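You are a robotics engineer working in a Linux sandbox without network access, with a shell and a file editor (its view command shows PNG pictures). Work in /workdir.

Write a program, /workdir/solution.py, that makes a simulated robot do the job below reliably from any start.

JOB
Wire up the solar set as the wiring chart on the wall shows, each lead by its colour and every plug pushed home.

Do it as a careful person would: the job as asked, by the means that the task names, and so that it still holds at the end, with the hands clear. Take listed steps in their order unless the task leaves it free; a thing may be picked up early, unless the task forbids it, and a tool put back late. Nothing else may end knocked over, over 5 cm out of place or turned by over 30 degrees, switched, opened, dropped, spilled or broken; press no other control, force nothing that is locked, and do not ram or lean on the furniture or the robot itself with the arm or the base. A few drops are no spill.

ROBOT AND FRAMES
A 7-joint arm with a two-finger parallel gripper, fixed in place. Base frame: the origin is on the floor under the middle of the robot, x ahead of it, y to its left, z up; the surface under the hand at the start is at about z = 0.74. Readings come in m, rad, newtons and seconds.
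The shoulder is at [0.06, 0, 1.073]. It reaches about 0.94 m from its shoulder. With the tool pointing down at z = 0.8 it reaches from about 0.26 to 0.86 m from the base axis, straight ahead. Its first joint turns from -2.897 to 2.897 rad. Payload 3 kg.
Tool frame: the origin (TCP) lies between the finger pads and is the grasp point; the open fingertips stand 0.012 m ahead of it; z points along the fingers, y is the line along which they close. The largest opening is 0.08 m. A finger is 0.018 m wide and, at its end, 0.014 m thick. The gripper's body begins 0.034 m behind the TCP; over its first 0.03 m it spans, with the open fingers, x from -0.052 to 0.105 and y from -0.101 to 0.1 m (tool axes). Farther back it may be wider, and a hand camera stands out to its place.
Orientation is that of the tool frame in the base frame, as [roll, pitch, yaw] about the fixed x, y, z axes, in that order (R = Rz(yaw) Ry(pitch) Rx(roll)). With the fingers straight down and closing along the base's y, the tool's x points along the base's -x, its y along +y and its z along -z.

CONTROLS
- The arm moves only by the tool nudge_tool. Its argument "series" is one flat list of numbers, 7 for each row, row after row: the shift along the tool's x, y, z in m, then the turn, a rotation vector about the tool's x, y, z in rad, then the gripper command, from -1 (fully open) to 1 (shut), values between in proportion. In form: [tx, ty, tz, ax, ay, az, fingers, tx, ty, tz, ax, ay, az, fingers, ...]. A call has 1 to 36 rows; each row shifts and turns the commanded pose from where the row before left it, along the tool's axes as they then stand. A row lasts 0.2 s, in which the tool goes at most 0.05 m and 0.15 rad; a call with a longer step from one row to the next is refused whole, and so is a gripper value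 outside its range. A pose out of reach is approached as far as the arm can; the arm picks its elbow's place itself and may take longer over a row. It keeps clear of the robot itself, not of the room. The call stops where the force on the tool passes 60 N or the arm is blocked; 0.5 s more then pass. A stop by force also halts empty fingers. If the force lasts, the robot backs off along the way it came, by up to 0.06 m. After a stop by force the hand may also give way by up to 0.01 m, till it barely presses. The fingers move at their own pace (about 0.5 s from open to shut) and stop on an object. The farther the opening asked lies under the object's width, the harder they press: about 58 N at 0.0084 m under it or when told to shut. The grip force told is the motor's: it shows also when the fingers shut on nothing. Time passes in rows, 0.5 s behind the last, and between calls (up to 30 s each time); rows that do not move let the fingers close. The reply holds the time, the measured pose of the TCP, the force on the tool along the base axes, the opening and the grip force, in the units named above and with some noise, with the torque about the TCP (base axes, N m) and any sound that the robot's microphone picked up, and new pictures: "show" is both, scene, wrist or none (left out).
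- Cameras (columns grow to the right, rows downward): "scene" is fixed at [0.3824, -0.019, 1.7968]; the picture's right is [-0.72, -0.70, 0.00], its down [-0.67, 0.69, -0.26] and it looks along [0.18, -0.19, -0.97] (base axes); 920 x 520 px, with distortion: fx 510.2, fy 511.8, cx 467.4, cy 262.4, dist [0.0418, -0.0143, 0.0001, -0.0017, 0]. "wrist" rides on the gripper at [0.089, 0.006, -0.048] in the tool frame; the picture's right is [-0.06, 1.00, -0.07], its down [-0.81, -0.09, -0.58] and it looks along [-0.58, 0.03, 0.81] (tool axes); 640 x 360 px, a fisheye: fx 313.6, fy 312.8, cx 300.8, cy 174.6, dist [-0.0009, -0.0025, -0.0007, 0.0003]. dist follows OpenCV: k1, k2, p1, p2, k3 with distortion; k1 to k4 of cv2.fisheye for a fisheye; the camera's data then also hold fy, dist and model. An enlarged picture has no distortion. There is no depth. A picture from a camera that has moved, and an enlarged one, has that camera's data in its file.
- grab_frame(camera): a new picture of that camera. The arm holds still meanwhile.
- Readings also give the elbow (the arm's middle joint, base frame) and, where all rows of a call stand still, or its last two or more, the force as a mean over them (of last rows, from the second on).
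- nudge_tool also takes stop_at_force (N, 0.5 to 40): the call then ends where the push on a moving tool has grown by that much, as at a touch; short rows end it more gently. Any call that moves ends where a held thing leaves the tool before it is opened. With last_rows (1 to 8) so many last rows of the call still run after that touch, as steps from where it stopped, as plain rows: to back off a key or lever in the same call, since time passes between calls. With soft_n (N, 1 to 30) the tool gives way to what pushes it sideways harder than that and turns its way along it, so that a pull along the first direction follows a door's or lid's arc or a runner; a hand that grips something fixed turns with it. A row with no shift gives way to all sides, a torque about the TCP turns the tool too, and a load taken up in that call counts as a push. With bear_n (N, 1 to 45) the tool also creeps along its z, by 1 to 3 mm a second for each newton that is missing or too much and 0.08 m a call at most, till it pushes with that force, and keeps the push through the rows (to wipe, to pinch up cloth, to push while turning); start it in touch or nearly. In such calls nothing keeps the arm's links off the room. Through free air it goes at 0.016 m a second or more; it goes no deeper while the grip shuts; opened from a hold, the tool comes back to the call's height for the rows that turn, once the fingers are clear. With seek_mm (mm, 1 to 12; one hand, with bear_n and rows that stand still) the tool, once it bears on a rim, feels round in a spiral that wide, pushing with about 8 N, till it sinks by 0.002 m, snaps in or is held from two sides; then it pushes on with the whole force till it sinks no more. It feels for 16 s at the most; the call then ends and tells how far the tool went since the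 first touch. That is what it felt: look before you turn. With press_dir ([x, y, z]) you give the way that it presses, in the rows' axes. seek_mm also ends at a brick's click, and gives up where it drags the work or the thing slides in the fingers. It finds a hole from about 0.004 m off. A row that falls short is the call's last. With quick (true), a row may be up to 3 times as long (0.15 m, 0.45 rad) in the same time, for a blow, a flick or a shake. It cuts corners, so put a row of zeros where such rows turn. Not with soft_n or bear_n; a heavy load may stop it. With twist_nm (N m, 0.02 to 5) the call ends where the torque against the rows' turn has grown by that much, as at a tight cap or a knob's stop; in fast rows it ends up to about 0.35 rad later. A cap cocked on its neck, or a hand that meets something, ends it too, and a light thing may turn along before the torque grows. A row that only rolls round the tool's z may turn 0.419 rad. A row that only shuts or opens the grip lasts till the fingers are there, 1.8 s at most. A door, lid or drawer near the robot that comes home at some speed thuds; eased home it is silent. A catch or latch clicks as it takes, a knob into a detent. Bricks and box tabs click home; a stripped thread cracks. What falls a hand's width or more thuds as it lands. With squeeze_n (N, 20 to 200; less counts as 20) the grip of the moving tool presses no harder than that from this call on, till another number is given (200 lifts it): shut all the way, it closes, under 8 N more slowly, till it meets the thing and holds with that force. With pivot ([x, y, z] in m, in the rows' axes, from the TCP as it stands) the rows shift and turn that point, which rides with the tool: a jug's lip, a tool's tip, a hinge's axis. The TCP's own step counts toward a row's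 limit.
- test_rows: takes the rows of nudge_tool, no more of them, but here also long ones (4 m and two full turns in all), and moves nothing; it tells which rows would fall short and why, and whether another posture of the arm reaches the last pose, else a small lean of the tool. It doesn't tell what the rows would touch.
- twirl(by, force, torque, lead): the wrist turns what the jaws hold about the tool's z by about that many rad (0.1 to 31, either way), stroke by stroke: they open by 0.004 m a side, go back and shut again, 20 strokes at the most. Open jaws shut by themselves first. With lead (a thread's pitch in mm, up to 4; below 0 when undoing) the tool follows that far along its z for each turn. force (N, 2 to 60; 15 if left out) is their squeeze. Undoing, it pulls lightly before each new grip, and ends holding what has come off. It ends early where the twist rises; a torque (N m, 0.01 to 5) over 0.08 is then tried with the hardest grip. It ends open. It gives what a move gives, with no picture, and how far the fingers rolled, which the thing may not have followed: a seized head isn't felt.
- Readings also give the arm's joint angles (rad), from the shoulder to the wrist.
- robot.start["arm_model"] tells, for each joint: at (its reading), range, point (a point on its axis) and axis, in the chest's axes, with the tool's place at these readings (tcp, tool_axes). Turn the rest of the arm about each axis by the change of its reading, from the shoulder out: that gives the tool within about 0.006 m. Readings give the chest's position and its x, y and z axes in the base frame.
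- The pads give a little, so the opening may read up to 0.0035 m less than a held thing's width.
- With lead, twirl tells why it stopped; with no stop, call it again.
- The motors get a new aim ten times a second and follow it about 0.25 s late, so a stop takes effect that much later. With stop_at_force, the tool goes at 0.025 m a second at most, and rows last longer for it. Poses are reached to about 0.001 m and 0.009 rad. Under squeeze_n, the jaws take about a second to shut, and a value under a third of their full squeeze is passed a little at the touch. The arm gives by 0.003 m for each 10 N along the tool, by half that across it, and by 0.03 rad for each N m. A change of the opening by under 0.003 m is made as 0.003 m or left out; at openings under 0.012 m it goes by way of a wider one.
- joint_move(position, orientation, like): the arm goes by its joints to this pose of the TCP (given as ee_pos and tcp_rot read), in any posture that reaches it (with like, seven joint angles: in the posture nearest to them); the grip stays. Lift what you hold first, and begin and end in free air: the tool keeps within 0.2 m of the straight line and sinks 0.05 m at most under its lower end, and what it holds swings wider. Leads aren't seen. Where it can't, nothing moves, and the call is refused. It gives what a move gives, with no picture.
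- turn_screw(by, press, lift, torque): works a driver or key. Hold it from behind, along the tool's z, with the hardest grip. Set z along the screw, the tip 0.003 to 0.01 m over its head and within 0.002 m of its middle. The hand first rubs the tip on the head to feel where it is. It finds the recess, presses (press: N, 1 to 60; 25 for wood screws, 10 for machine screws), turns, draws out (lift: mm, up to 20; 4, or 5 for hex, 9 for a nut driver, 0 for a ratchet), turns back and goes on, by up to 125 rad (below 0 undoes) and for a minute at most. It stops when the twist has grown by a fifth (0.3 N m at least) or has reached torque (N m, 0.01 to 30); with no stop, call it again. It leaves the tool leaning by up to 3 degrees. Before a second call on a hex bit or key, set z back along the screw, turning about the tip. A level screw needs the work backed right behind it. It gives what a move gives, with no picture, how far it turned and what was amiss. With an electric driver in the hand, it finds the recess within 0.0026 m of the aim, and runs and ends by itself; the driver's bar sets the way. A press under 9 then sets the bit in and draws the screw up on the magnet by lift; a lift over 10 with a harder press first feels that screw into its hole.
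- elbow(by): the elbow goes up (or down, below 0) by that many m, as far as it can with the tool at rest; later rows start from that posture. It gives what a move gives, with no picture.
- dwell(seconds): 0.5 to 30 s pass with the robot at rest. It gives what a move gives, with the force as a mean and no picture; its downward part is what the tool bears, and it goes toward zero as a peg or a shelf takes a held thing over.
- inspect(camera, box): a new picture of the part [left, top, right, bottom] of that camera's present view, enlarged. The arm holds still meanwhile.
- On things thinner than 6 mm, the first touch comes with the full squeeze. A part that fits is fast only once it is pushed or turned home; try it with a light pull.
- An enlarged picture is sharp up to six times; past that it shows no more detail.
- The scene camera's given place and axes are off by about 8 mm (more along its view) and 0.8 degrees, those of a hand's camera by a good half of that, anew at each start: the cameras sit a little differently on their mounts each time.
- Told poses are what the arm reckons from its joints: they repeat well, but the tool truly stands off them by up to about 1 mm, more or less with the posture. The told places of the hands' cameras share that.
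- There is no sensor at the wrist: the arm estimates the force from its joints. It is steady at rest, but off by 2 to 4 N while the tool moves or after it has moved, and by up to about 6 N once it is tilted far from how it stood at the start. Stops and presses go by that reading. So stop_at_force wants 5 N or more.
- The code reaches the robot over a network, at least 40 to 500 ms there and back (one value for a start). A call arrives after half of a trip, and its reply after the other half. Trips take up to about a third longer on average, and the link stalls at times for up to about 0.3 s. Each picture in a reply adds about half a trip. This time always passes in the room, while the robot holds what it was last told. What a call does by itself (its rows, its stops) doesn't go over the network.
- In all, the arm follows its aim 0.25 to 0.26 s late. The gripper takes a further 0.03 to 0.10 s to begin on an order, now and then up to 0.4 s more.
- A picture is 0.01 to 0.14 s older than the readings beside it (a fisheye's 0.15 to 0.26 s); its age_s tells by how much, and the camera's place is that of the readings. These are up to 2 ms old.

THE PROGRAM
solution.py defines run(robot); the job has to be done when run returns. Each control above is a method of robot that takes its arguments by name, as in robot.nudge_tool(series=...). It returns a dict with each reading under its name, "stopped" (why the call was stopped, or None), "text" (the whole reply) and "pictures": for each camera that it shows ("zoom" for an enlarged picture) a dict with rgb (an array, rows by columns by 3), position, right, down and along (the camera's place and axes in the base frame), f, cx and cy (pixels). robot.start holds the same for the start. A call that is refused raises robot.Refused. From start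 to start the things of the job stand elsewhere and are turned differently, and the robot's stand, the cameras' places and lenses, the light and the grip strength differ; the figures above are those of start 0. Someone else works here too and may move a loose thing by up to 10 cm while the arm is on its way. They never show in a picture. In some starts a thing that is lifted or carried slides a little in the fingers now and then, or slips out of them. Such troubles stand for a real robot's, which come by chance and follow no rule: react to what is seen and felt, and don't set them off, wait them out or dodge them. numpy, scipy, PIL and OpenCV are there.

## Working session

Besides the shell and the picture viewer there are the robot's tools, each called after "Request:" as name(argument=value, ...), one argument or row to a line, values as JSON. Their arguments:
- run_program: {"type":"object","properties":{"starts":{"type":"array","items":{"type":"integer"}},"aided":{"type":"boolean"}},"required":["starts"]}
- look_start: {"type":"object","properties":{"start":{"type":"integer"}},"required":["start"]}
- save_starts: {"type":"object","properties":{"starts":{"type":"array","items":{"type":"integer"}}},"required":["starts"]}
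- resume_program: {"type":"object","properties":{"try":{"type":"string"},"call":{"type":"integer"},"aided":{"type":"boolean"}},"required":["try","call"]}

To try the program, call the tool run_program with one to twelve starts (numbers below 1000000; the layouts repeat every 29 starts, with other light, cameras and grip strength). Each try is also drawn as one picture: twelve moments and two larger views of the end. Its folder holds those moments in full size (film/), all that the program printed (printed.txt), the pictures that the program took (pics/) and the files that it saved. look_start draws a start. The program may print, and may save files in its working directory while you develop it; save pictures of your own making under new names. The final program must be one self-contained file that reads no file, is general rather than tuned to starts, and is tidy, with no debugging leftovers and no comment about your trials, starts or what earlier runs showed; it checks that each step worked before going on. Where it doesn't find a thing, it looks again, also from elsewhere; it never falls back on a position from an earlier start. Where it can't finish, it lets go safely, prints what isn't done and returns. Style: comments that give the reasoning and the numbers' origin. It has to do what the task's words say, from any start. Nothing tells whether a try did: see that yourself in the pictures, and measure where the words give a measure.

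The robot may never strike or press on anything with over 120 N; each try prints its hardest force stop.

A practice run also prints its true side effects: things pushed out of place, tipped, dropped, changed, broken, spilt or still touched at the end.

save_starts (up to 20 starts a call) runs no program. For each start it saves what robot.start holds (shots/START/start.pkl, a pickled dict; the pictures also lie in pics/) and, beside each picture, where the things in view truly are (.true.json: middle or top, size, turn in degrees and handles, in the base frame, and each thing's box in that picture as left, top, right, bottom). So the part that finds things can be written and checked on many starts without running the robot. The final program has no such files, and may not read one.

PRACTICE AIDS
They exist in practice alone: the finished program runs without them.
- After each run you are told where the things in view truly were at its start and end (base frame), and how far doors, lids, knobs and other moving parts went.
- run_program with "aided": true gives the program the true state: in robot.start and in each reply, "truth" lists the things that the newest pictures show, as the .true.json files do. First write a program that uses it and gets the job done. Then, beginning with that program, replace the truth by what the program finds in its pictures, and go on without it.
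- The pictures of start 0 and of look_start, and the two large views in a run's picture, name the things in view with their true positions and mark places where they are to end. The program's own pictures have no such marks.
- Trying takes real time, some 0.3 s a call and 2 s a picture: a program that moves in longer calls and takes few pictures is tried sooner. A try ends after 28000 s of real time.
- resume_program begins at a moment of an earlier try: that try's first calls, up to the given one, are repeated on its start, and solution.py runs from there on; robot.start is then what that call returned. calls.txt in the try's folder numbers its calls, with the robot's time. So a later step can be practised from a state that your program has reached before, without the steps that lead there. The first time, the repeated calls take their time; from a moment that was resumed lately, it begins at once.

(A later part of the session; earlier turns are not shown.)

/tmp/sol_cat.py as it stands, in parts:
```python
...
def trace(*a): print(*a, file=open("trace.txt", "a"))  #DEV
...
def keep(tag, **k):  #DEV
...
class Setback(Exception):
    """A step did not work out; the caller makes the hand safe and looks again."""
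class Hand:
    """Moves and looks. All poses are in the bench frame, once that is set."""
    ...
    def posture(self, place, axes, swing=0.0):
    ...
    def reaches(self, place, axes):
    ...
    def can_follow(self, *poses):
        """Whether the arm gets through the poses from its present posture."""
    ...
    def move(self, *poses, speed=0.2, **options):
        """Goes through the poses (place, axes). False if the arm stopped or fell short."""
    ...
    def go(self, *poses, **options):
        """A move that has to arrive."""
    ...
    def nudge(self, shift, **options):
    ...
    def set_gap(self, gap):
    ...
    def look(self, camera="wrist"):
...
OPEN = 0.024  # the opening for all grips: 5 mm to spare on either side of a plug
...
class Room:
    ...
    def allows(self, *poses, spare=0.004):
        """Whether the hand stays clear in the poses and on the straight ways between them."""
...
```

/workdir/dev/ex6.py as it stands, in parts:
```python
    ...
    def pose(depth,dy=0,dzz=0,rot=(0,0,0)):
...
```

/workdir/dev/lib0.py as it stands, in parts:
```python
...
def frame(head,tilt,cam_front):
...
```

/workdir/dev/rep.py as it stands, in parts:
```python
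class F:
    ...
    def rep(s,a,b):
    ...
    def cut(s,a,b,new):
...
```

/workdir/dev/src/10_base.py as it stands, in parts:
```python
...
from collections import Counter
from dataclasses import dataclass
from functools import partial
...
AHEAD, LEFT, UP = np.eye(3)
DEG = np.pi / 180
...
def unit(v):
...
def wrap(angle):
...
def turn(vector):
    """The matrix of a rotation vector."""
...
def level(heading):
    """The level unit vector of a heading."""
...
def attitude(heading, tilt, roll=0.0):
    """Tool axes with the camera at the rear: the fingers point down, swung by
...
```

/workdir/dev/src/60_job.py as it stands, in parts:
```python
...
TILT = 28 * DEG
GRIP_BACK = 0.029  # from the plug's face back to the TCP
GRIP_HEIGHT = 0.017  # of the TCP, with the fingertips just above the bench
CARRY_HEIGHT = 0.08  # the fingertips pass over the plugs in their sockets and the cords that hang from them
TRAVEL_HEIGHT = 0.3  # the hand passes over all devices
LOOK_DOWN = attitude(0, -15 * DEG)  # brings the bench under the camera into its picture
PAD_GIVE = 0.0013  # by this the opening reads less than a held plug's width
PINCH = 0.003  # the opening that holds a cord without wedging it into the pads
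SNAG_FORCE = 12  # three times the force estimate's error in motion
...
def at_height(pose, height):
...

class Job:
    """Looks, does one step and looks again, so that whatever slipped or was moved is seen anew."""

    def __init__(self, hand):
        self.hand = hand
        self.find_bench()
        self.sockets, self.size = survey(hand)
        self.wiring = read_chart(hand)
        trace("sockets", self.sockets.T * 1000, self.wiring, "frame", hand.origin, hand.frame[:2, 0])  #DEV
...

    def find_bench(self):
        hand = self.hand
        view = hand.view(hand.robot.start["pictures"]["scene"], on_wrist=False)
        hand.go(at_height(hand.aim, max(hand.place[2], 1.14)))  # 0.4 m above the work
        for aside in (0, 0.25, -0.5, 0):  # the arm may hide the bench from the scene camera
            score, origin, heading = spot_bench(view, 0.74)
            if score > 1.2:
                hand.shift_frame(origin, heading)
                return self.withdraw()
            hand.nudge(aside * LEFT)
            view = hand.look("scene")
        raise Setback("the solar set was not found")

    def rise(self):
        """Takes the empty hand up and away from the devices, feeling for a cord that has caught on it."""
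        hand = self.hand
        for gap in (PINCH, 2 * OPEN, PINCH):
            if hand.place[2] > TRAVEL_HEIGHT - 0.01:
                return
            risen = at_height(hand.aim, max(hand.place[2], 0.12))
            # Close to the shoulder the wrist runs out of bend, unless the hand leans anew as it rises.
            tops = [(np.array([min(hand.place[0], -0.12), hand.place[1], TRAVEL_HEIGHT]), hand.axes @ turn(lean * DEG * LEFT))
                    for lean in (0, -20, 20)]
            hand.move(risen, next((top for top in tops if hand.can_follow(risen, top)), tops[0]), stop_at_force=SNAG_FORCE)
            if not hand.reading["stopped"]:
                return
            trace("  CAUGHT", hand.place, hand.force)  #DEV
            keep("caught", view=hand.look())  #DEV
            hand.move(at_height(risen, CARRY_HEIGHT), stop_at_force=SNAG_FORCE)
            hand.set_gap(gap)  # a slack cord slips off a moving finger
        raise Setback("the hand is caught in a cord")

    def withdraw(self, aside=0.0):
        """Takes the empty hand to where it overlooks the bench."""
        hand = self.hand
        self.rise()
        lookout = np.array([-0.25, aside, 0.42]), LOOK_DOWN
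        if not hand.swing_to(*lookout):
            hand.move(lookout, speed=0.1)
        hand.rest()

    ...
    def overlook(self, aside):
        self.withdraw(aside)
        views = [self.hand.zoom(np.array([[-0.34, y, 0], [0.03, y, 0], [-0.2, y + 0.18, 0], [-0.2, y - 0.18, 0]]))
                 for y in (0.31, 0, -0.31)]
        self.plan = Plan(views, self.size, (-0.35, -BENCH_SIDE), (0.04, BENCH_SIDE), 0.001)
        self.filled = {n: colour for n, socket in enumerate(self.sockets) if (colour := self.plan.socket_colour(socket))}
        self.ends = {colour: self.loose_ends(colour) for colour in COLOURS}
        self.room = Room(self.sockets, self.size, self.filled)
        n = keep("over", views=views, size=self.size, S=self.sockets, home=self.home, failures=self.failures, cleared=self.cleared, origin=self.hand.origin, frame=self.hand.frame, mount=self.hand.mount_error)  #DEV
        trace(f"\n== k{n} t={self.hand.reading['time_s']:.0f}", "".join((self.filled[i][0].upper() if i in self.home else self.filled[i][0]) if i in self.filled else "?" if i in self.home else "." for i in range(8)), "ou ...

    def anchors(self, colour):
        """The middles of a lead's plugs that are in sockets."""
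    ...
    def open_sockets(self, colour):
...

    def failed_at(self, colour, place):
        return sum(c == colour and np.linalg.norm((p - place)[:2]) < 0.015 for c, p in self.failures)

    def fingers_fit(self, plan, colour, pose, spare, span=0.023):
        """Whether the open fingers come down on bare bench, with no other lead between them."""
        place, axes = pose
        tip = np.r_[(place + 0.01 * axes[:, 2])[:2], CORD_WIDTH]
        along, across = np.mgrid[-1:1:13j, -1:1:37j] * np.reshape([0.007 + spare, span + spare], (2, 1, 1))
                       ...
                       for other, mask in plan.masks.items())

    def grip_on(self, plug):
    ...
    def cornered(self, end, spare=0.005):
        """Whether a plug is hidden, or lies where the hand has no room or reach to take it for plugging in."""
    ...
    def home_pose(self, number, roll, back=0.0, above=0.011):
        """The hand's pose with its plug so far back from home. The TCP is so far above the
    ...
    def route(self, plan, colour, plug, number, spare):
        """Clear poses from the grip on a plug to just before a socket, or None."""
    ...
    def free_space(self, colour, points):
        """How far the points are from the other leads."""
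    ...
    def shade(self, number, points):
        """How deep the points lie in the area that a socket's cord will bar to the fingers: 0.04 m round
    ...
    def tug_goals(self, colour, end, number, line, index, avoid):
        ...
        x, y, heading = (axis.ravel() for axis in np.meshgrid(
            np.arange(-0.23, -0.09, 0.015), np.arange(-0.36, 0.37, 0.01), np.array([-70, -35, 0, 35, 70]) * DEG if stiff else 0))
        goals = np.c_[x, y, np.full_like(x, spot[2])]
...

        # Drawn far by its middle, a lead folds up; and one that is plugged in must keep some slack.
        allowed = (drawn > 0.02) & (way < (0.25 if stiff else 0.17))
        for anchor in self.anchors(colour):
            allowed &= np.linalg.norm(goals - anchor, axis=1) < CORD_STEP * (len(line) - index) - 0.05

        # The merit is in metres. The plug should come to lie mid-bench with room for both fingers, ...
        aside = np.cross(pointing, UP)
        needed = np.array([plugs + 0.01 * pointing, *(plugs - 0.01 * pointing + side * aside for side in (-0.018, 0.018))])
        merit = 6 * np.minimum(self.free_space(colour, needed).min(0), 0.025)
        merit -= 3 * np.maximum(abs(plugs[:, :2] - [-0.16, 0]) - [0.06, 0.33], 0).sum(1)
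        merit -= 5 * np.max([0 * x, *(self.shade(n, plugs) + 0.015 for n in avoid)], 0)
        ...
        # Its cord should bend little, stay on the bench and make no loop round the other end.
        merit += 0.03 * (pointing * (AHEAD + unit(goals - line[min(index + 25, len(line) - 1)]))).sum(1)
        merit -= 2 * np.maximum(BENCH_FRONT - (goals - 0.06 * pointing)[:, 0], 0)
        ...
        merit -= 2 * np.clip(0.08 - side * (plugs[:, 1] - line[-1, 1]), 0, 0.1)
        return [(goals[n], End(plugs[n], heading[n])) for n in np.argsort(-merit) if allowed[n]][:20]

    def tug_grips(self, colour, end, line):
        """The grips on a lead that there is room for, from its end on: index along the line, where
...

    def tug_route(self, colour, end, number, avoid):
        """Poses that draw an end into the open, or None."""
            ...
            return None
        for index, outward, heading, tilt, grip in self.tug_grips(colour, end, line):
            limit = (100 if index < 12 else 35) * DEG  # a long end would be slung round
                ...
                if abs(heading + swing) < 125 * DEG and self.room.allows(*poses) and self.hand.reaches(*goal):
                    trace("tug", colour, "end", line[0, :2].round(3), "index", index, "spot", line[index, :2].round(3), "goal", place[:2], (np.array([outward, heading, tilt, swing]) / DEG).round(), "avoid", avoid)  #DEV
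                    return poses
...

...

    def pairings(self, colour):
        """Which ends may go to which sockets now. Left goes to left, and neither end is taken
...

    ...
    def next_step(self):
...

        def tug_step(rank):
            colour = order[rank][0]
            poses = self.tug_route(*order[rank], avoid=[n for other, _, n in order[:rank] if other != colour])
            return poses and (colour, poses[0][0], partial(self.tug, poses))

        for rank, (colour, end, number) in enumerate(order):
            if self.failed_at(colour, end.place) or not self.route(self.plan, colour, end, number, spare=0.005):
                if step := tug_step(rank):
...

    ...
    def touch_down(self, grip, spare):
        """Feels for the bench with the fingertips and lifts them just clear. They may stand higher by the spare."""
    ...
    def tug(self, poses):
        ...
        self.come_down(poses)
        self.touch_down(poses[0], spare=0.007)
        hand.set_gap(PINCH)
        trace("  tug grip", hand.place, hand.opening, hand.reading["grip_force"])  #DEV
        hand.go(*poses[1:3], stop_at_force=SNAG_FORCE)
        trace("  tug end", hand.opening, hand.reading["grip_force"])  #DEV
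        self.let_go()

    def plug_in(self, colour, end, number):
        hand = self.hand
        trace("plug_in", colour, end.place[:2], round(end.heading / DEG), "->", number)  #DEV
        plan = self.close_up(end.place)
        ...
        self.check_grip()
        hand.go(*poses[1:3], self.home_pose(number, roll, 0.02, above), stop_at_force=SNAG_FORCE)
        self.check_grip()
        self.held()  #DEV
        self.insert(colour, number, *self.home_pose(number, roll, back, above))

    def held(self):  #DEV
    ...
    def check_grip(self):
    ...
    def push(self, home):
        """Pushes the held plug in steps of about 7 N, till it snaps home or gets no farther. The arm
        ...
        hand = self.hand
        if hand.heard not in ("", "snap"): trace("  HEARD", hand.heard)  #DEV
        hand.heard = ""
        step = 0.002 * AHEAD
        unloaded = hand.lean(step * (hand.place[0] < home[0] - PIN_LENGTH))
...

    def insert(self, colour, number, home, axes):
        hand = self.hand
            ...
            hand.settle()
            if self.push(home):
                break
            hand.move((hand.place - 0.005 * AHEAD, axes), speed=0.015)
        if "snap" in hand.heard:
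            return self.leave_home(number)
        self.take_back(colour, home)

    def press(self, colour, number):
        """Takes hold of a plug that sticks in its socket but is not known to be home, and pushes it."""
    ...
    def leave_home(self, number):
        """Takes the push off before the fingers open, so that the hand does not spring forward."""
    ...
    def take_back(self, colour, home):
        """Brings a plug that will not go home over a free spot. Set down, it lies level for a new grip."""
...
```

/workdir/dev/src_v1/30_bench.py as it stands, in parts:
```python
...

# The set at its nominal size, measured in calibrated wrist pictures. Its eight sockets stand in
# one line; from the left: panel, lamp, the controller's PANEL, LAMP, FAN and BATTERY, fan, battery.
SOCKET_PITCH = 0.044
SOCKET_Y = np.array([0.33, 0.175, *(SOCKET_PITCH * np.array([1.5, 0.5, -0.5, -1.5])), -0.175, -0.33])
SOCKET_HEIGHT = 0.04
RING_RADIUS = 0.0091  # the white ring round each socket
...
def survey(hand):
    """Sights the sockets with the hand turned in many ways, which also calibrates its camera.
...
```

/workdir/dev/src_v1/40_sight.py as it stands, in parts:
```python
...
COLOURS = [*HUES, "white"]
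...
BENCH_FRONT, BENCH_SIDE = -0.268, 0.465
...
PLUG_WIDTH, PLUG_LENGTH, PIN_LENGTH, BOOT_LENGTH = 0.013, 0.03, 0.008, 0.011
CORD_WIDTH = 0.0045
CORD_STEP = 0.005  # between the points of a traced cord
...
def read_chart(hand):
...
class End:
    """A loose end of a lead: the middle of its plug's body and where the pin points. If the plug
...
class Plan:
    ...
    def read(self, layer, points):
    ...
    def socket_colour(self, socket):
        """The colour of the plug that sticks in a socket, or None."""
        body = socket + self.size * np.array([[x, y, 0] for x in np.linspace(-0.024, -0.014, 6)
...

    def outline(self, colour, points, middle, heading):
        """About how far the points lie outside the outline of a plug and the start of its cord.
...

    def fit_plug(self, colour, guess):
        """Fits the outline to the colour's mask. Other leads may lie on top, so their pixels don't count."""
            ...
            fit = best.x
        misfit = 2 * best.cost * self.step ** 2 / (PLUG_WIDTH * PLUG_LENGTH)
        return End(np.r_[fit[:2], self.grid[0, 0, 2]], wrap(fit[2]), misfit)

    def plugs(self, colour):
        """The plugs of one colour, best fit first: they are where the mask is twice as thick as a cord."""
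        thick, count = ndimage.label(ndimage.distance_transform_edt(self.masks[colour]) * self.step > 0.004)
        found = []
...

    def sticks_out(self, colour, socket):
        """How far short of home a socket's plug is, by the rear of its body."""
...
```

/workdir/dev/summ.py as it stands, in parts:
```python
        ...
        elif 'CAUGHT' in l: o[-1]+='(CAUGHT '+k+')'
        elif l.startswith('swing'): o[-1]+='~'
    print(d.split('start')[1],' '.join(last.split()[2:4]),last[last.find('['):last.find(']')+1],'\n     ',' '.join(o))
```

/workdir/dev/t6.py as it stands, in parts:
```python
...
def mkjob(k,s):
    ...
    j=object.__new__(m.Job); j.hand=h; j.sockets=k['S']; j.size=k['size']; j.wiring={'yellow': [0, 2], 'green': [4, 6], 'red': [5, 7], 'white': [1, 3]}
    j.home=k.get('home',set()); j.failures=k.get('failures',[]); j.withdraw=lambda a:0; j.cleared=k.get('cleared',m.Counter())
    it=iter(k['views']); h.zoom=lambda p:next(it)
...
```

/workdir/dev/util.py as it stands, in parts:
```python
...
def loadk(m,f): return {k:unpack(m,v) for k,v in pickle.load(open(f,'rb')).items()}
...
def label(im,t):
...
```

```bash
cd /workdir/dev; rm -rf src_v2; cp -r src src_v2; cat > e1.py <<'E'
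from rep import F
with F('40_sight.py') as f:
    f.cut('''        """The colour of the plug that sticks in a socket, or None."""''','    def outline',
'''        """The colour of the plug that sticks in a socket, or None. Another cord may lie across it."""
        top = socket + self.size * np.array([[x, y, PLUG_WIDTH / 2] for x in np.linspace(-0.024, -0.014, 6)
                                             for y in np.linspace(-0.004, 0.004, 9)])
        shares = {colour: self.read(mask, top).mean() for colour, mask in self.masks.items()}
        return max(shares, key=shares.get) if sum(shares.values()) > 0.7 else None

''')
    f.rep('''        misfit = 2 * best.cost * self.step ** 2 / (PLUG_WIDTH * PLUG_LENGTH)
''','''        # The misfit is a share of the body's area, taken close to the axis, as its own cord may run alongside.
        corridor = abs((points - fit[:2]) @ level(fit[2] + np.pi / 2)[:2]) < 0.011
        misfit = np.sum(best.fun[corridor] ** 2) * self.step ** 2 / (PLUG_WIDTH * PLUG_LENGTH)
''')
    f.cut('''        thick, count = ndimage.label(ndimage.distance''','''    def sticks_out''',
'''        depth = ndimage.distance_transform_edt(self.masks[colour]) * self.step
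        thick, count = ndimage.label(depth > 0.004)
        cores = [(thick == n) & (depth > 0.75 * depth[thick == n].max()) for n in range(1, count + 1)]
        found = []
        for plug in sorted((self.fit_plug(colour, self.grid[core].mean(0)) for core in cores), key=lambda p: p.misfit):
            # Two cords side by side are as thick, but leave over a third of the outline empty.
            if plug.misfit < 0.33 and all(np.linalg.norm(plug.place - other.place) > 0.01 for other in found):
                found.append(plug)
        return found

''')
with F('60_job.py') as f:
    f.cut('class Job:','    def find_bench',
'''def times_at(log, colour, place):
    """How often a log of (colour, place) has that lead at about that place."""
    return sum(c == colour and np.linalg.norm((p - place)[:2]) < 0.015 for c, p in log)


class Job:
    """Looks, does one step and looks again, so that whatever slipped or was moved is seen anew."""

    def __init__(self, hand):
        self.hand = hand
        self.sockets = self.size = self.wiring = self.plan = self.room = None
        self.home = set()  # sockets whose plug has snapped home and stayed there
        self.filled = {}  # socket: colour of the plug seen in it
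        self.ends = {}  # colour: its loose ends, from left to right
        self.grips = []  # (colour, place) of all grips so far
        self.failures = []  # and of those that came to nothing
        self.cleared = Counter()  # socket: how often plugs were moved out of the way for it

''')
    f.cut('    def rise(self):','    def withdraw',
'''    def rise(self):
        """Takes the empty hand up and away from the devices, feeling for a cord that has caught on it."""
        hand = self.hand
        for gap in (PINCH, 2 * OPEN, PINCH):
            if hand.place[2] > TRAVEL_HEIGHT - 0.01:
                return
            # Straight up is best. A wrist at the end of its bend needs a new lean, or a step back first.
            (x, y, z), axes = hand.aim
            ways = [((np.array([x - back, y, max(z, 0.12)]), axes @ turn(bool(back) * lean * DEG * LEFT)),
                     (np.array([min(x - back, -0.12), y, TRAVEL_HEIGHT]), axes @ turn(lean * DEG * LEFT)))
                    for back in (0, 0.06) for lean in (0, -20, 20)]
            way = next((way for way in ways if hand.can_follow(*way)), ways[3])
            if hand.move(*way, stop_at_force=SNAG_FORCE):
                return
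            if caught := hand.reading["stopped"]:
                trace("  CAUGHT", hand.place, hand.force)  #DEV
                keep("caught", view=hand.look())  #DEV
                hand.move(at_height(way[0], CARRY_HEIGHT), stop_at_force=SNAG_FORCE)
                hand.set_gap(gap)  # a slack cord slips off a moving finger
        if caught:
            raise Setback("the hand is caught in a cord")

''')
    f.rep('''        self.filled = {n: colour for n, socket in enumerate(self.sockets) if (colour := self.plan.socket_colour(socket))}
''','''        # A plug that could not be pressed home only leans there, and counts as loose.
        self.filled = {n: colour for colour, pair in self.wiring.items() for n in pair
                       if self.plan.socket_colour(self.sockets[n]) == colour
                       and (n in self.home or not times_at(self.failures, colour, self.sockets[n]))}
        self.filled = dict(sorted(self.filled.items()))  #DEV
''')
    f.rep('failures=self.failures, cleared','failures=self.failures, grips=self.grips, cleared')
    f.cut('    def failed_at(','    def fingers_fit','')
    f.rep('np.arange(-0.23, -0.09, 0.015)','np.arange(-0.23, -0.1, 0.015)')
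    f.rep('''        # Drawn far by its middle, a lead folds up; and one that is plugged in must keep some slack.
        allowed = (drawn > 0.02) & (way < (0.25 if stiff else 0.17))
        for anchor in self.anchors(colour):
            allowed &= np.linalg.norm(goals - anchor, axis=1) < CORD_STEP * (len(line) - index) - 0.05
''','''        # Drawn far by its middle, a lead folds up; and one that is plugged in must keep some slack.
        # The traced line cuts loops short, but each lead is at least 0.2 m longer than its sockets are apart.
        allowed = (drawn > 0.02) & (way < (0.25 if stiff else 0.17))
        whole = max(CORD_STEP * len(line), np.ptp(self.sockets[self.wiring[colour], 1]) + 0.2)
        for anchor in self.anchors(colour):
            allowed &= np.linalg.norm(goals - anchor, axis=1) < whole - length - 0.05
''')
    f.rep('''        merit = 6 * np.minimum(self.free_space(colour, needed).min(0), 0.025)
''','''        staying = line[min(index + 25, len(line) - 1):]  # farther than 0.125 m from the grip, the cord hardly moves
        merit = 6 * np.minimum(self.free_space(colour, needed), cKDTree(staying).query(needed)[0]).min(0).clip(0, 0.025)
''')
    f.rep('unit(goals - line[min(index + 25, len(line) - 1)])','unit(goals - staying[0])')
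    f.rep('''        return [(goals[n], End(plugs[n], heading[n])) for n in np.argsort(-merit) if allowed[n]][:20]
''','''
        best = [(goals[n], End(plugs[n], heading[n])) for n in np.argsort(-merit) if allowed[n]][:150]
        if stiff:  # the plug's pose is known, so it can be put where it is easy to take
            yield from ((goal, plug) for goal, plug in best if self.room.allows(self.grip_on(plug), spare=0.01)
                        and self.hand.posture(*self.grip_on(plug)) is not None)
        yield from best[:20]
''')
    f.cut('    def tug_grips(','    def tug_route',
'''    def tug_grips(self, colour, end, line, choosy):
        """The grips on a lead that there is room for, from its end on: index along the line, where
        the end points once the pads have aligned it, the hand's heading and tilt, and its pose.
        Unless choosy, a grip may take another cord along."""
        near, far = range(1, min(12, len(line) - 3), 2), range(13, len(line) - 3, 2)
        # A plug's body is three cords tall, so the fingertips can close on it above cords that lie flat.
        raised = [] if end.heading is None else [1, 0]
        hanging = any(self.shade(n, end.place) > 0 for n in self.filled)
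        kinds = [(near, 0, FINGER_SPAN), (raised, CORD_WIDTH, OPEN / 2 if hanging else 0), (far, 0, FINGER_SPAN)]
        for index, lift, span in [(n, *kind) for indices, *kind in (kinds if choosy else kinds[1:]) for n in indices]:
            spot = line[index]
            if (spot[0] < BENCH_FRONT + 0.004 or times_at(self.failures, colour, spot) > (index < 3)
                    or times_at(self.grips, colour, spot) > 1 + (index < 3)):
                continue
            on_body = end.heading is not None and index < 3
            outward = end.heading if on_body else np.arctan2(*(line[max(index - 2, 0)] - line[index + 2])[1::-1])
            for skew, tilt in itertools.product(np.array([0, 180, 25, -25, 205, 155]) * DEG, (10 * DEG, TILT)):
                heading = wrap(outward + skew)
                grip = at_height((spot - 0.004 * level(heading), attitude(heading, tilt)), GRIP_HEIGHT + lift)
                if (abs(heading) < 125 * DEG and (not choosy or self.fingers_fit(self.plan, colour, grip, 0.004, span))
                        and self.room.allows(grip, spare=0.007) and self.hand.reaches(*grip)):
                    yield index, heading + np.pi * (np.cos(skew) < 0), heading, tilt, grip

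''')
    f.rep('span=0.023):','span=FINGER_SPAN):')
    f.rep('PAD_GIVE = ','FINGER_SPAN = 0.023  # from the TCP to the outside of an open fingertip\nPAD_GIVE = ')
    f.rep('def tug_route(self, colour, end, number, avoid):','def tug_route(self, colour, end, number, avoid, choosy):')
    f.rep('self.tug_grips(colour, end, line):','self.tug_grips(colour, end, line, choosy):')
    f.rep('"index", index,','"index", str(index) + "h" * bool(grip[0][2] > GRIP_HEIGHT) + "B" * (not choosy),')
    f.cut('    def pairings(','''        def tug_step''',
'''    def pairings(self, colour, tidy):
        """Which ends may go to which sockets now. Left goes to left, and to be tidy neither end
        is taken past the other, since that may twist the lead into a loop."""
        pairs = list(zip(self.ends[colour], self.open_sockets(colour)))
        if len(pairs) < 2 or not tidy:
            return pairs
        (left, left_socket), (right, right_socket) = pairs
        room = self.sockets[left_socket, 1] - right.place[1], left.place[1] - self.sockets[right_socket, 1]
        return [pair for pair, apart in zip(pairs, room) if apart >= min(0.07, max(room))]

    def cost(self, colour, end, number):
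        """In metres. Leads that lie by their sockets come first, and one that is begun is finished. It is
        begun at its easier end, so that it cannot bunch up when the other is drawn out. Leads that cross
        over are laid on top, but their cornered plugs are got out while all still lies flat."""
        way = abs(end.place[1] - self.sockets[number, 1])
        if len(self.ends[colour]) == 2:
            if not self.cornered(end):
                way += 0.3
            elif way > 0.2 and not self.filled:
                way -= 0.5
            else:
                way += 0.5 if end.heading is None else 0.35
        return way + 0.05 * sum(c == colour for c, _ in self.failures)

    def next_step(self, tidy=True, choosy=True):
        """The best thing to do now: the lead's colour, where it is taken, and the action. Or None."""
        for number, colour in self.filled.items():
            if number not in self.home:
                return colour, self.sockets[number], partial(self.press, colour, number)
        order = sorted(((colour, *pair) for colour in COLOURS for pair in self.pairings(colour, tidy)),
                       key=lambda task: self.cost(*task))

''')
    f.rep('''poses = self.tug_route(*order[rank], avoid=[n for other, _, n in order[:rank] if other != colour])''',
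          '''poses = self.tug_route(*order[rank], [n for other, _, n in order[:rank] if other != colour], choosy)''')
    f.rep('if self.failed_at(colour, end.place) or not self.route(self.plan, colour, end, number, spare=0.005):',
          'if times_at(self.failures, colour, end.place) or not self.route(self.plan, colour, end, number, 0.005):')
    f.rep('''        self.touch_down(poses[0], spare=0.007)
''','''        self.touch_down(poses[0], spare=0.007)
        if poses[0][0][2] > max(GRIP_HEIGHT, hand.aim[0][2]):
            hand.go(poses[0])
''')
    f.rep('''        hand.go(*poses[1:3], self.home_pose(number, roll, 0.02, above), stop_at_force=SNAG_FORCE)
        self.check_grip()
        self.held()  #DEV
        self.insert(colour, number, *self.home_pose(number, roll, back, above))
''','''        hand.go(*poses[1:3], stop_at_force=SNAG_FORCE)
        with self.at_socket(colour, number):
            hand.go(self.home_pose(number, roll, 0.02, above), stop_at_force=SNAG_FORCE)
            self.check_grip()
            self.held()  #DEV
            self.insert(*self.home_pose(number, roll, back, above))
''')
    f.rep('''        if hand.heard not in ("", "snap"): trace("  HEARD", hand.heard)  #DEV
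        hand.heard = ""
''','')
    f.rep('def insert(self, colour, number, home, axes):','def insert(self, home, axes):')
    f.rep('''                break
            hand.move((hand.place - 0.005 * AHEAD, axes), speed=0.015)
        if "snap" in hand.heard:
            return self.leave_home(number)
        self.take_back(colour, home)
''','''                return
            hand.move((hand.place - 0.005 * AHEAD, axes), speed=0.015)
''')
    f.cut('''        self.push(home)
        if "snap" in hand.heard:''',None,
'''        with self.at_socket(colour, number):
            self.push(home)

    @contextmanager
    def at_socket(self, colour, number):
        """Ends the work at a socket. A plug that has snapped home is let go; any other is brought
        over a free spot, since once set down it lies level for a new grip."""
        hand = self.hand
        try:
            yield
        except Setback as setback:
            trace("  at socket:", setback)  #DEV
            pass
        hand.move((hand.place, hand.aim[1]), speed=0.02)  # takes the push off, or the hand would spring forward
        if "snap" in hand.heard:
            hand.set_gap(OPEN)
            self.home.add(number)
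            return
        hand.move((np.r_[min(hand.place[0], -GRIP_BACK - 0.035), hand.place[1:]], hand.aim[1]), speed=0.01)
        spots = np.array([[x, hand.place[1] + y, 0] for x in (-0.11, -0.14, -0.17) for y in (0, 0.03, -0.03)])
        spot = spots[np.minimum(self.free_space(colour, spots + 0.01 * AHEAD), 0.04).argmax()]
        hand.move(at_height((spot, attitude(0, TILT)), CARRY_HEIGHT), stop_at_force=SNAG_FORCE)
        raise Setback("the plug did not go home")

    def let_go(self):
        """Sets down whatever is held."""
        hand = self.hand
        if hand.gap < OPEN and hand.opening > 0.0005:
            while not self.room.allows(at_height(hand.aim, GRIP_HEIGHT), spare=0.002) and hand.place[0] > -0.2:
                if not hand.nudge(-0.02 * AHEAD, stop_at_force=SNAG_FORCE):
                    break
            hand.move(at_height(hand.aim, GRIP_HEIGHT + 0.002), speed=0.02, stop_at_force=6)
        hand.set_gap(OPEN)

    # ------------------------------------------------------------ the whole

    def take_stock(self):
        """Looks the bench over and gives the next step, or None when all is done or nothing helps."""
        before, popped = self.plan, "pop" in self.hand.heard
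        for aside in (0, 0.15, -0.15):  # what is missed from one place is looked for from others
            self.overlook(aside)
            if not self.home <= set(self.filled):
                continue
            if popped and self.home:  # a plug was pulled loose, but still hangs in its socket
                self.home.remove(max(self.home, key=lambda n: self.plan.sticks_out(self.filled[n], self.sockets[n])
                                     - before.sticks_out(self.filled[n], self.sockets[n])))
                popped = False
            if len(self.home) == len(self.sockets):
                return None
            # Only the devices really hide a plug.
            missed = any(end.heading is None and end.place[0] < -0.03 for ends in self.ends.values() for end in ends)
            if not missed and (step := self.next_step()):
                return step
        self.home &= set(self.filled)
        return self.next_step() or self.next_step(tidy=False) or self.next_step(tidy=False, choosy=False)

    def work(self):
        hand = self.hand
        self.find_bench()
        self.sockets, self.size = survey(hand)
        self.wiring = read_chart(hand)
        trace("sockets", self.sockets.T * 1000, self.wiring, "frame", hand.origin, hand.frame[:2, 0])  #DEV
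        while (step := self.take_stock()) and len(self.grips) < 60:  # four times the grips that the job takes
            colour, place, action = step
            self.grips.append((colour, place))
            hand.heard = ""
            try:
                action()
            except Setback as setback:
                trace("  SETBACK", setback, self.hand.place, self.hand.force, self.hand.opening)  #DEV
                self.failures.append((colour, place))
                self.let_go()
            self.rise()
            if self.hand.heard not in ("", "snap"): trace("  HEARD", self.hand.heard)  #DEV


def run(robot):
    job = Job(Hand(robot))
    try:
        job.work()
    except (Setback, robot.Refused) as trouble:
        print(f"Had to stop: {trouble}.")
        with suppress(Setback, robot.Refused):
            job.let_go()
            job.rise()
    missing = [name for number, name in enumerate(SOCKET_NAMES) if number not in job.home]
    print(f"Not done: no plug is home in {', '.join(missing)}." if missing else "All eight plugs are home.")
''')
with F('10_base.py') as f:
    f.rep('from dataclasses','from contextlib import contextmanager, suppress\nfrom dataclasses')
with F('30_bench.py') as f:
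    f.rep('''Its eight sockets stand in
# one line; from the left: panel, lamp, the controller's PANEL, LAMP, FAN and BATTERY, fan, battery.
''','''Its eight sockets stand in
# one line and are numbered from the left.
SOCKET_NAMES = ["the panel", "the lamp", "the controller's PANEL", "the controller's LAMP",
                "the controller's FAN", "the controller's BATTERY", "the fan", "the battery"]
''')
E
python3 e1.py && sed -i "s/j.withdraw=lambda a:0;/j.withdraw=lambda a:0; j.grips=k.get('grips',[]);/" t6.py && sh build.sh && python3 t6.py 019_start57:{11,12,19,25,32,38} 019_start47:{11,18,21,51,53,54} 019_start1:{14,18,28} 019_start2:38 | cut -c1-200 | grep -v '^$'
```

```text
1232 ../solution.py
== k0 t=0 ........ out [] y(-77,350,-14,0.13) y(-90,25,-4,0.07) g(-130,306,41,0.11) g(-58,101,19,0.06) r(7,-92) r(-33,-374,-16,0.14) w(-10,-132,-35,0.11) w(-126,-285,-26,0.16)
tug white end [-0.01  -0.132] index 5 spot [-0.029 -0.118] goal [-0.125 -0.06 ] [-9. -9. 28. 44.] avoid []
   -> 019_start57:11 ('white', 'tug', '') 0.1
== k0 t=0 ........ out [] y(-77,350,-14,0.13) y(-90,25,-4,0.07) g(-130,306,42,0.11) g(-58,101,19,0.07) r(10,-98) r(-32,-376,-13,0.14) w(-64,-68,24,0.14) w(-108,-330,-23,0.18)
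   -> 019_start57:12 ('yellow', 'plug_in', 0) 0.0
== k0 t=0 Y.Y..... out [-1, 0] g(-125,240,22,0.13) g(-192,-14,-32,0.07) r(10,-98) r(-32,-377,-13,0.14) w(-64,-68,24,0.12) w(-108,-330,-23,0.18)
tug red end [-0.032 -0.377] index 5 spot [-0.056 -0.372] goal [-0.11 -0.27] [-23. -23.  28. -47.] avoid []
   -> 019_start57:19 ('red', 'tug', '') 0.1
== k0 t=0 Y.Y..R.. out [-1, 0, 0] g(-125,240,22,0.13) g(-192,-14,-32,0.08) r(-71,-293,27,0.12) w(-189,-95,2,0.08) w(-100,-280,2,0.16)
tug red end [-0.072 -0.293] index 1h spot [-0.077 -0.293] goal [-0.125 -0.33 ] [ 27.  27.  10. -27.] avoid []
   -> 019_start57:25 ('red', 'tug', '') 0.1
== k0 t=0 Y.Y.GRG. out [-1, 0, -1, -1, -1] r(-71,-293,27,0.11) w(-189,-95,1,0.08) w(-100,-281,2,0.16)
tug red end [-0.072 -0.293] index 1h spot [-0.077 -0.293] goal [-0.125 -0.33 ] [ 28.  28.  10. -28.] avoid []
   -> 019_start57:32 ('red', 'tug', '') 0.1
== k0 t=0 Y.Y.GRGR out [-1, 0, -1, -1, -1, -1] w(-187,-96,23,0.09) w(-61,-279,18,0.16)
   -> 019_start57:38 None 0.1
== k0 t=0 ........ out [] y(-37,199,4,0.11) y(7,106) g(-61,270,-8,0.14) g(-144,91,-9,0.09) r(-112,50,30,0.07) r(-190,-331,2,0.12) w(-28,6,-26,0.10) w(-144,-137,-41,0.07)
   -> 019_start47:11 ('red', 'plug_in', 7) 0.0
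== k0 t=0 .....R.R out [1, 1] y(-38,199,4,0.11) y(6,106) g(-61,270,-8,0.14) g(-144,91,-9,0.09) w(-28,6,-37,0.11) w(-143,-136,-47,0.06)
   -> 019_start47:18 ('yellow', 'plug_in', 0) 0.0
== k0 t=0 .....R.R out [1, 1] y(-152,144,-29,0.15) y(12,110) g(-61,270,-8,0.13) g(-143,91,-10,0.10) w(-27,6,-38,0.11) w(-143,-136,-47,0.07)
tug yellow end [-0.152  0.145] index 5 spot [-0.141  0.166] goal [-0.125  0.21 ] [-107. -107.   10.  100.] avoid []
   -> 019_start47:21 ('yellow', 'tug', '') 0.1
== k0 t=0 .WYWGRGR out [6, 2, 5, 0, 1, 0, 2] y(-89,165,42,0.08)
tug yellow end [-0.09   0.165] index 1h spot [-0.094  0.161] goal [-0.11  0.23] [18. 18. 10. 17.] avoid []
   -> 019_start47:51 ('yellow', 'tug', '') 0.1
== k0 t=0 .WYWGRGR out [7, 3, 6, 0, 1, 1, 2] y(-78,115,17,0.19)
tug yellow end [-0.078  0.115] index 0h spot [-0.078  0.115] goal [-0.11  0.23] [17. 17. 10. 18.] avoid []
   -> 019_start47:53 ('yellow', 'tug', '') 0.1
== k0 t=0 .WYWGRGR out [6, 3, 5, 0, 1, 0, 1] y(-82,111,34,0.14)
tug yellow end [-0.082  0.111] index 0h spot [-0.082  0.111] goal [-0.11  0.22] [34. 34. 10.  1.] avoid []
   -> 019_start47:54 ('yellow', 'tug', '') 0.1
== k0 t=0 .......R out [1] y(-150,379,1,0.14) y(-87,44,27,0.08) g(-30,295,-2,0.16) g(-138,93,-25,0.12) r(-58,-10,-3,0.08) w(-121,-74,-1,0.10) w(-153,-266,-15,0.12)
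tug white end [-0.122 -0.074] index 1 spot [-0.127 -0.074] goal [-0.125 -0.13 ] [-2. -2. 10.  2.] avoid [5, 2, 0]
clear
   -> 019_start1:14 ('white', 'tug', '') 0.1
== k0 t=0 .....R.R out [0, 1] y(-150,379,2,0.14) y(-87,44,27,0.09) g(-30,295,-1,0.16) g(-138,92,-25,0.11) w(-113,-128,-10,0.09) w(-152,-268,1,0.11)
tug green end [-0.138  0.093] index 1 spot [-0.143  0.093] goal [-0.125  0.13 ] [-26. -26.  10.  -9.] avoid [2, 0]
clear
   -> 019_start1:18 ('green', 'tug', '') 0.1
== k0 t=0 Y.Y..R.R out [-1, 0, 1, 1] g(-31,293,-5,0.16) g(-115,128,-3,0.12) w(-114,-128,-10,0.10) w(-152,-268,1,0.10)
tug green end [-0.116  0.129] index 1 spot [-0.121  0.129] goal [-0.215  0.06 ] [ -3.  -3.  10. -67.] avoid [1]
clear
   -> 019_start1:28 ('green', 'tug', '') 0.2
== k0 t=0 YwY.GRGR out [1, 9, 2, 1, 2, 0, 0] w(-152,-82,-72,0.06)
   -> 019_start2:38 ('white', 'press', 1) 0.0
```

View /workdir/tmp/m.jpg

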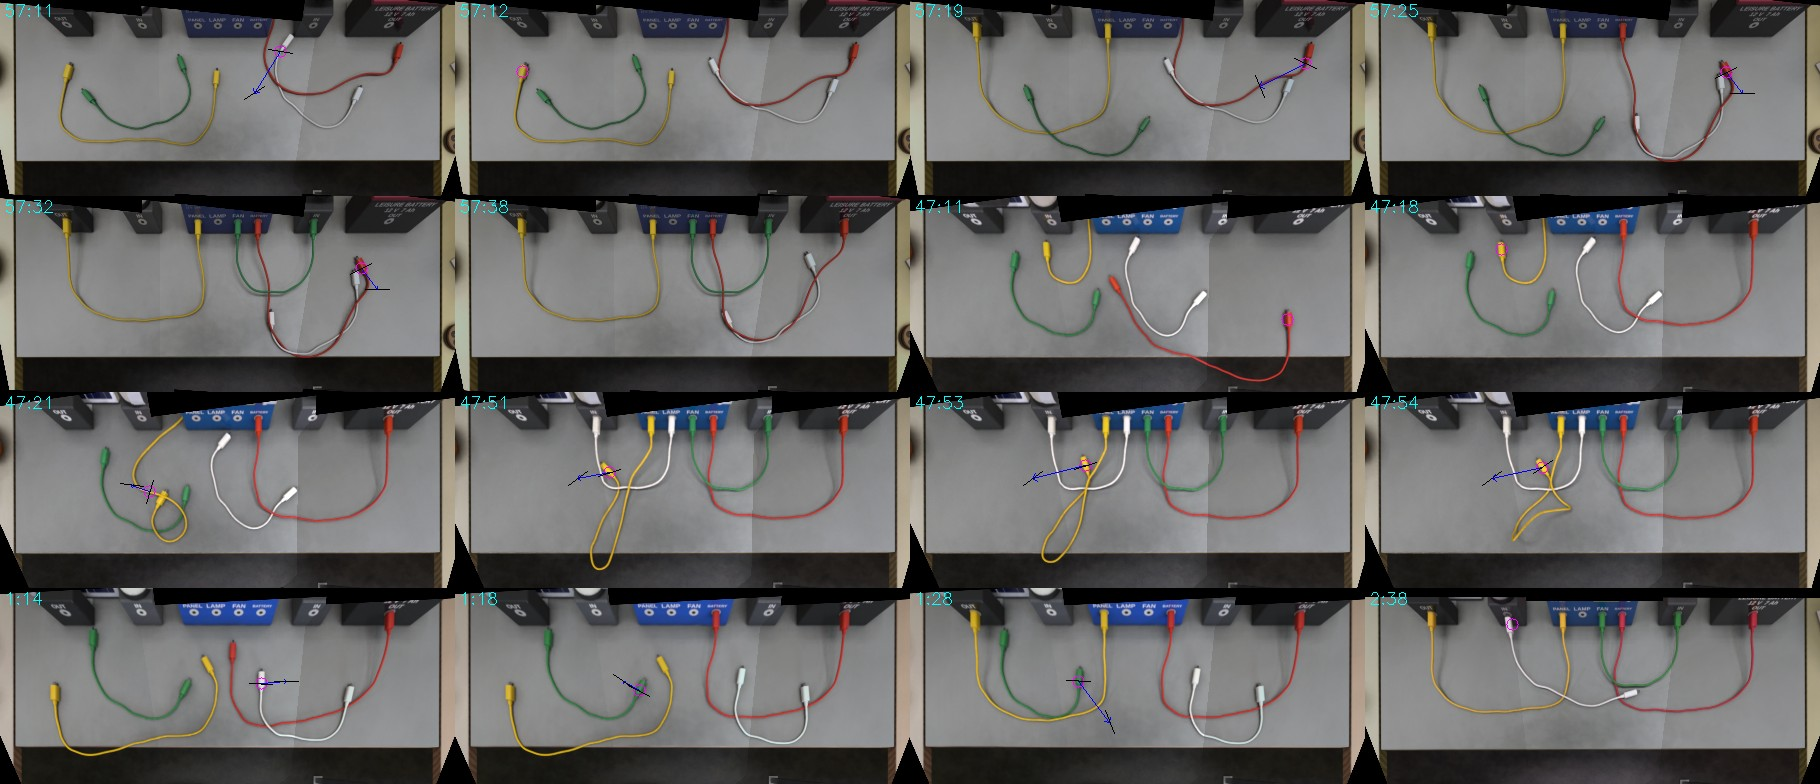

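```bash
cd /workdir/dev; python3 - <<'E'
from t6 import *
j=mkjob(loadk(m,'../runs/019_start57/k038_over.pkl'),57)
print(j.next_step(tidy=False) is not None); print(j.next_step(False,False) is not None)
E
sed -i "s/elif l.startswith('swing')/elif l.startswith('  at socket'): o[-1]+='[AS '+l[13:40]+']'\n        elif l.startswith('swing')/" summ.py
```

```text
== k0 t=0 Y.Y.GRGR out [-1, 0, -1, -1, -1, -1] w(-187,-96,23,0.09) w(-61,-279,18,0.16)
tug white end [-0.061 -0.281] index 1h spot [-0.066 -0.282] goal [-0.11 -0.24] [-6. -6. 10. 41.] avoid []
True
tug white end [-0.187 -0.099] index 1hB spot [-0.191 -0.101] goal [-0.185 -0.04 ] [24. 24. 10. 11.] avoid []
True
```

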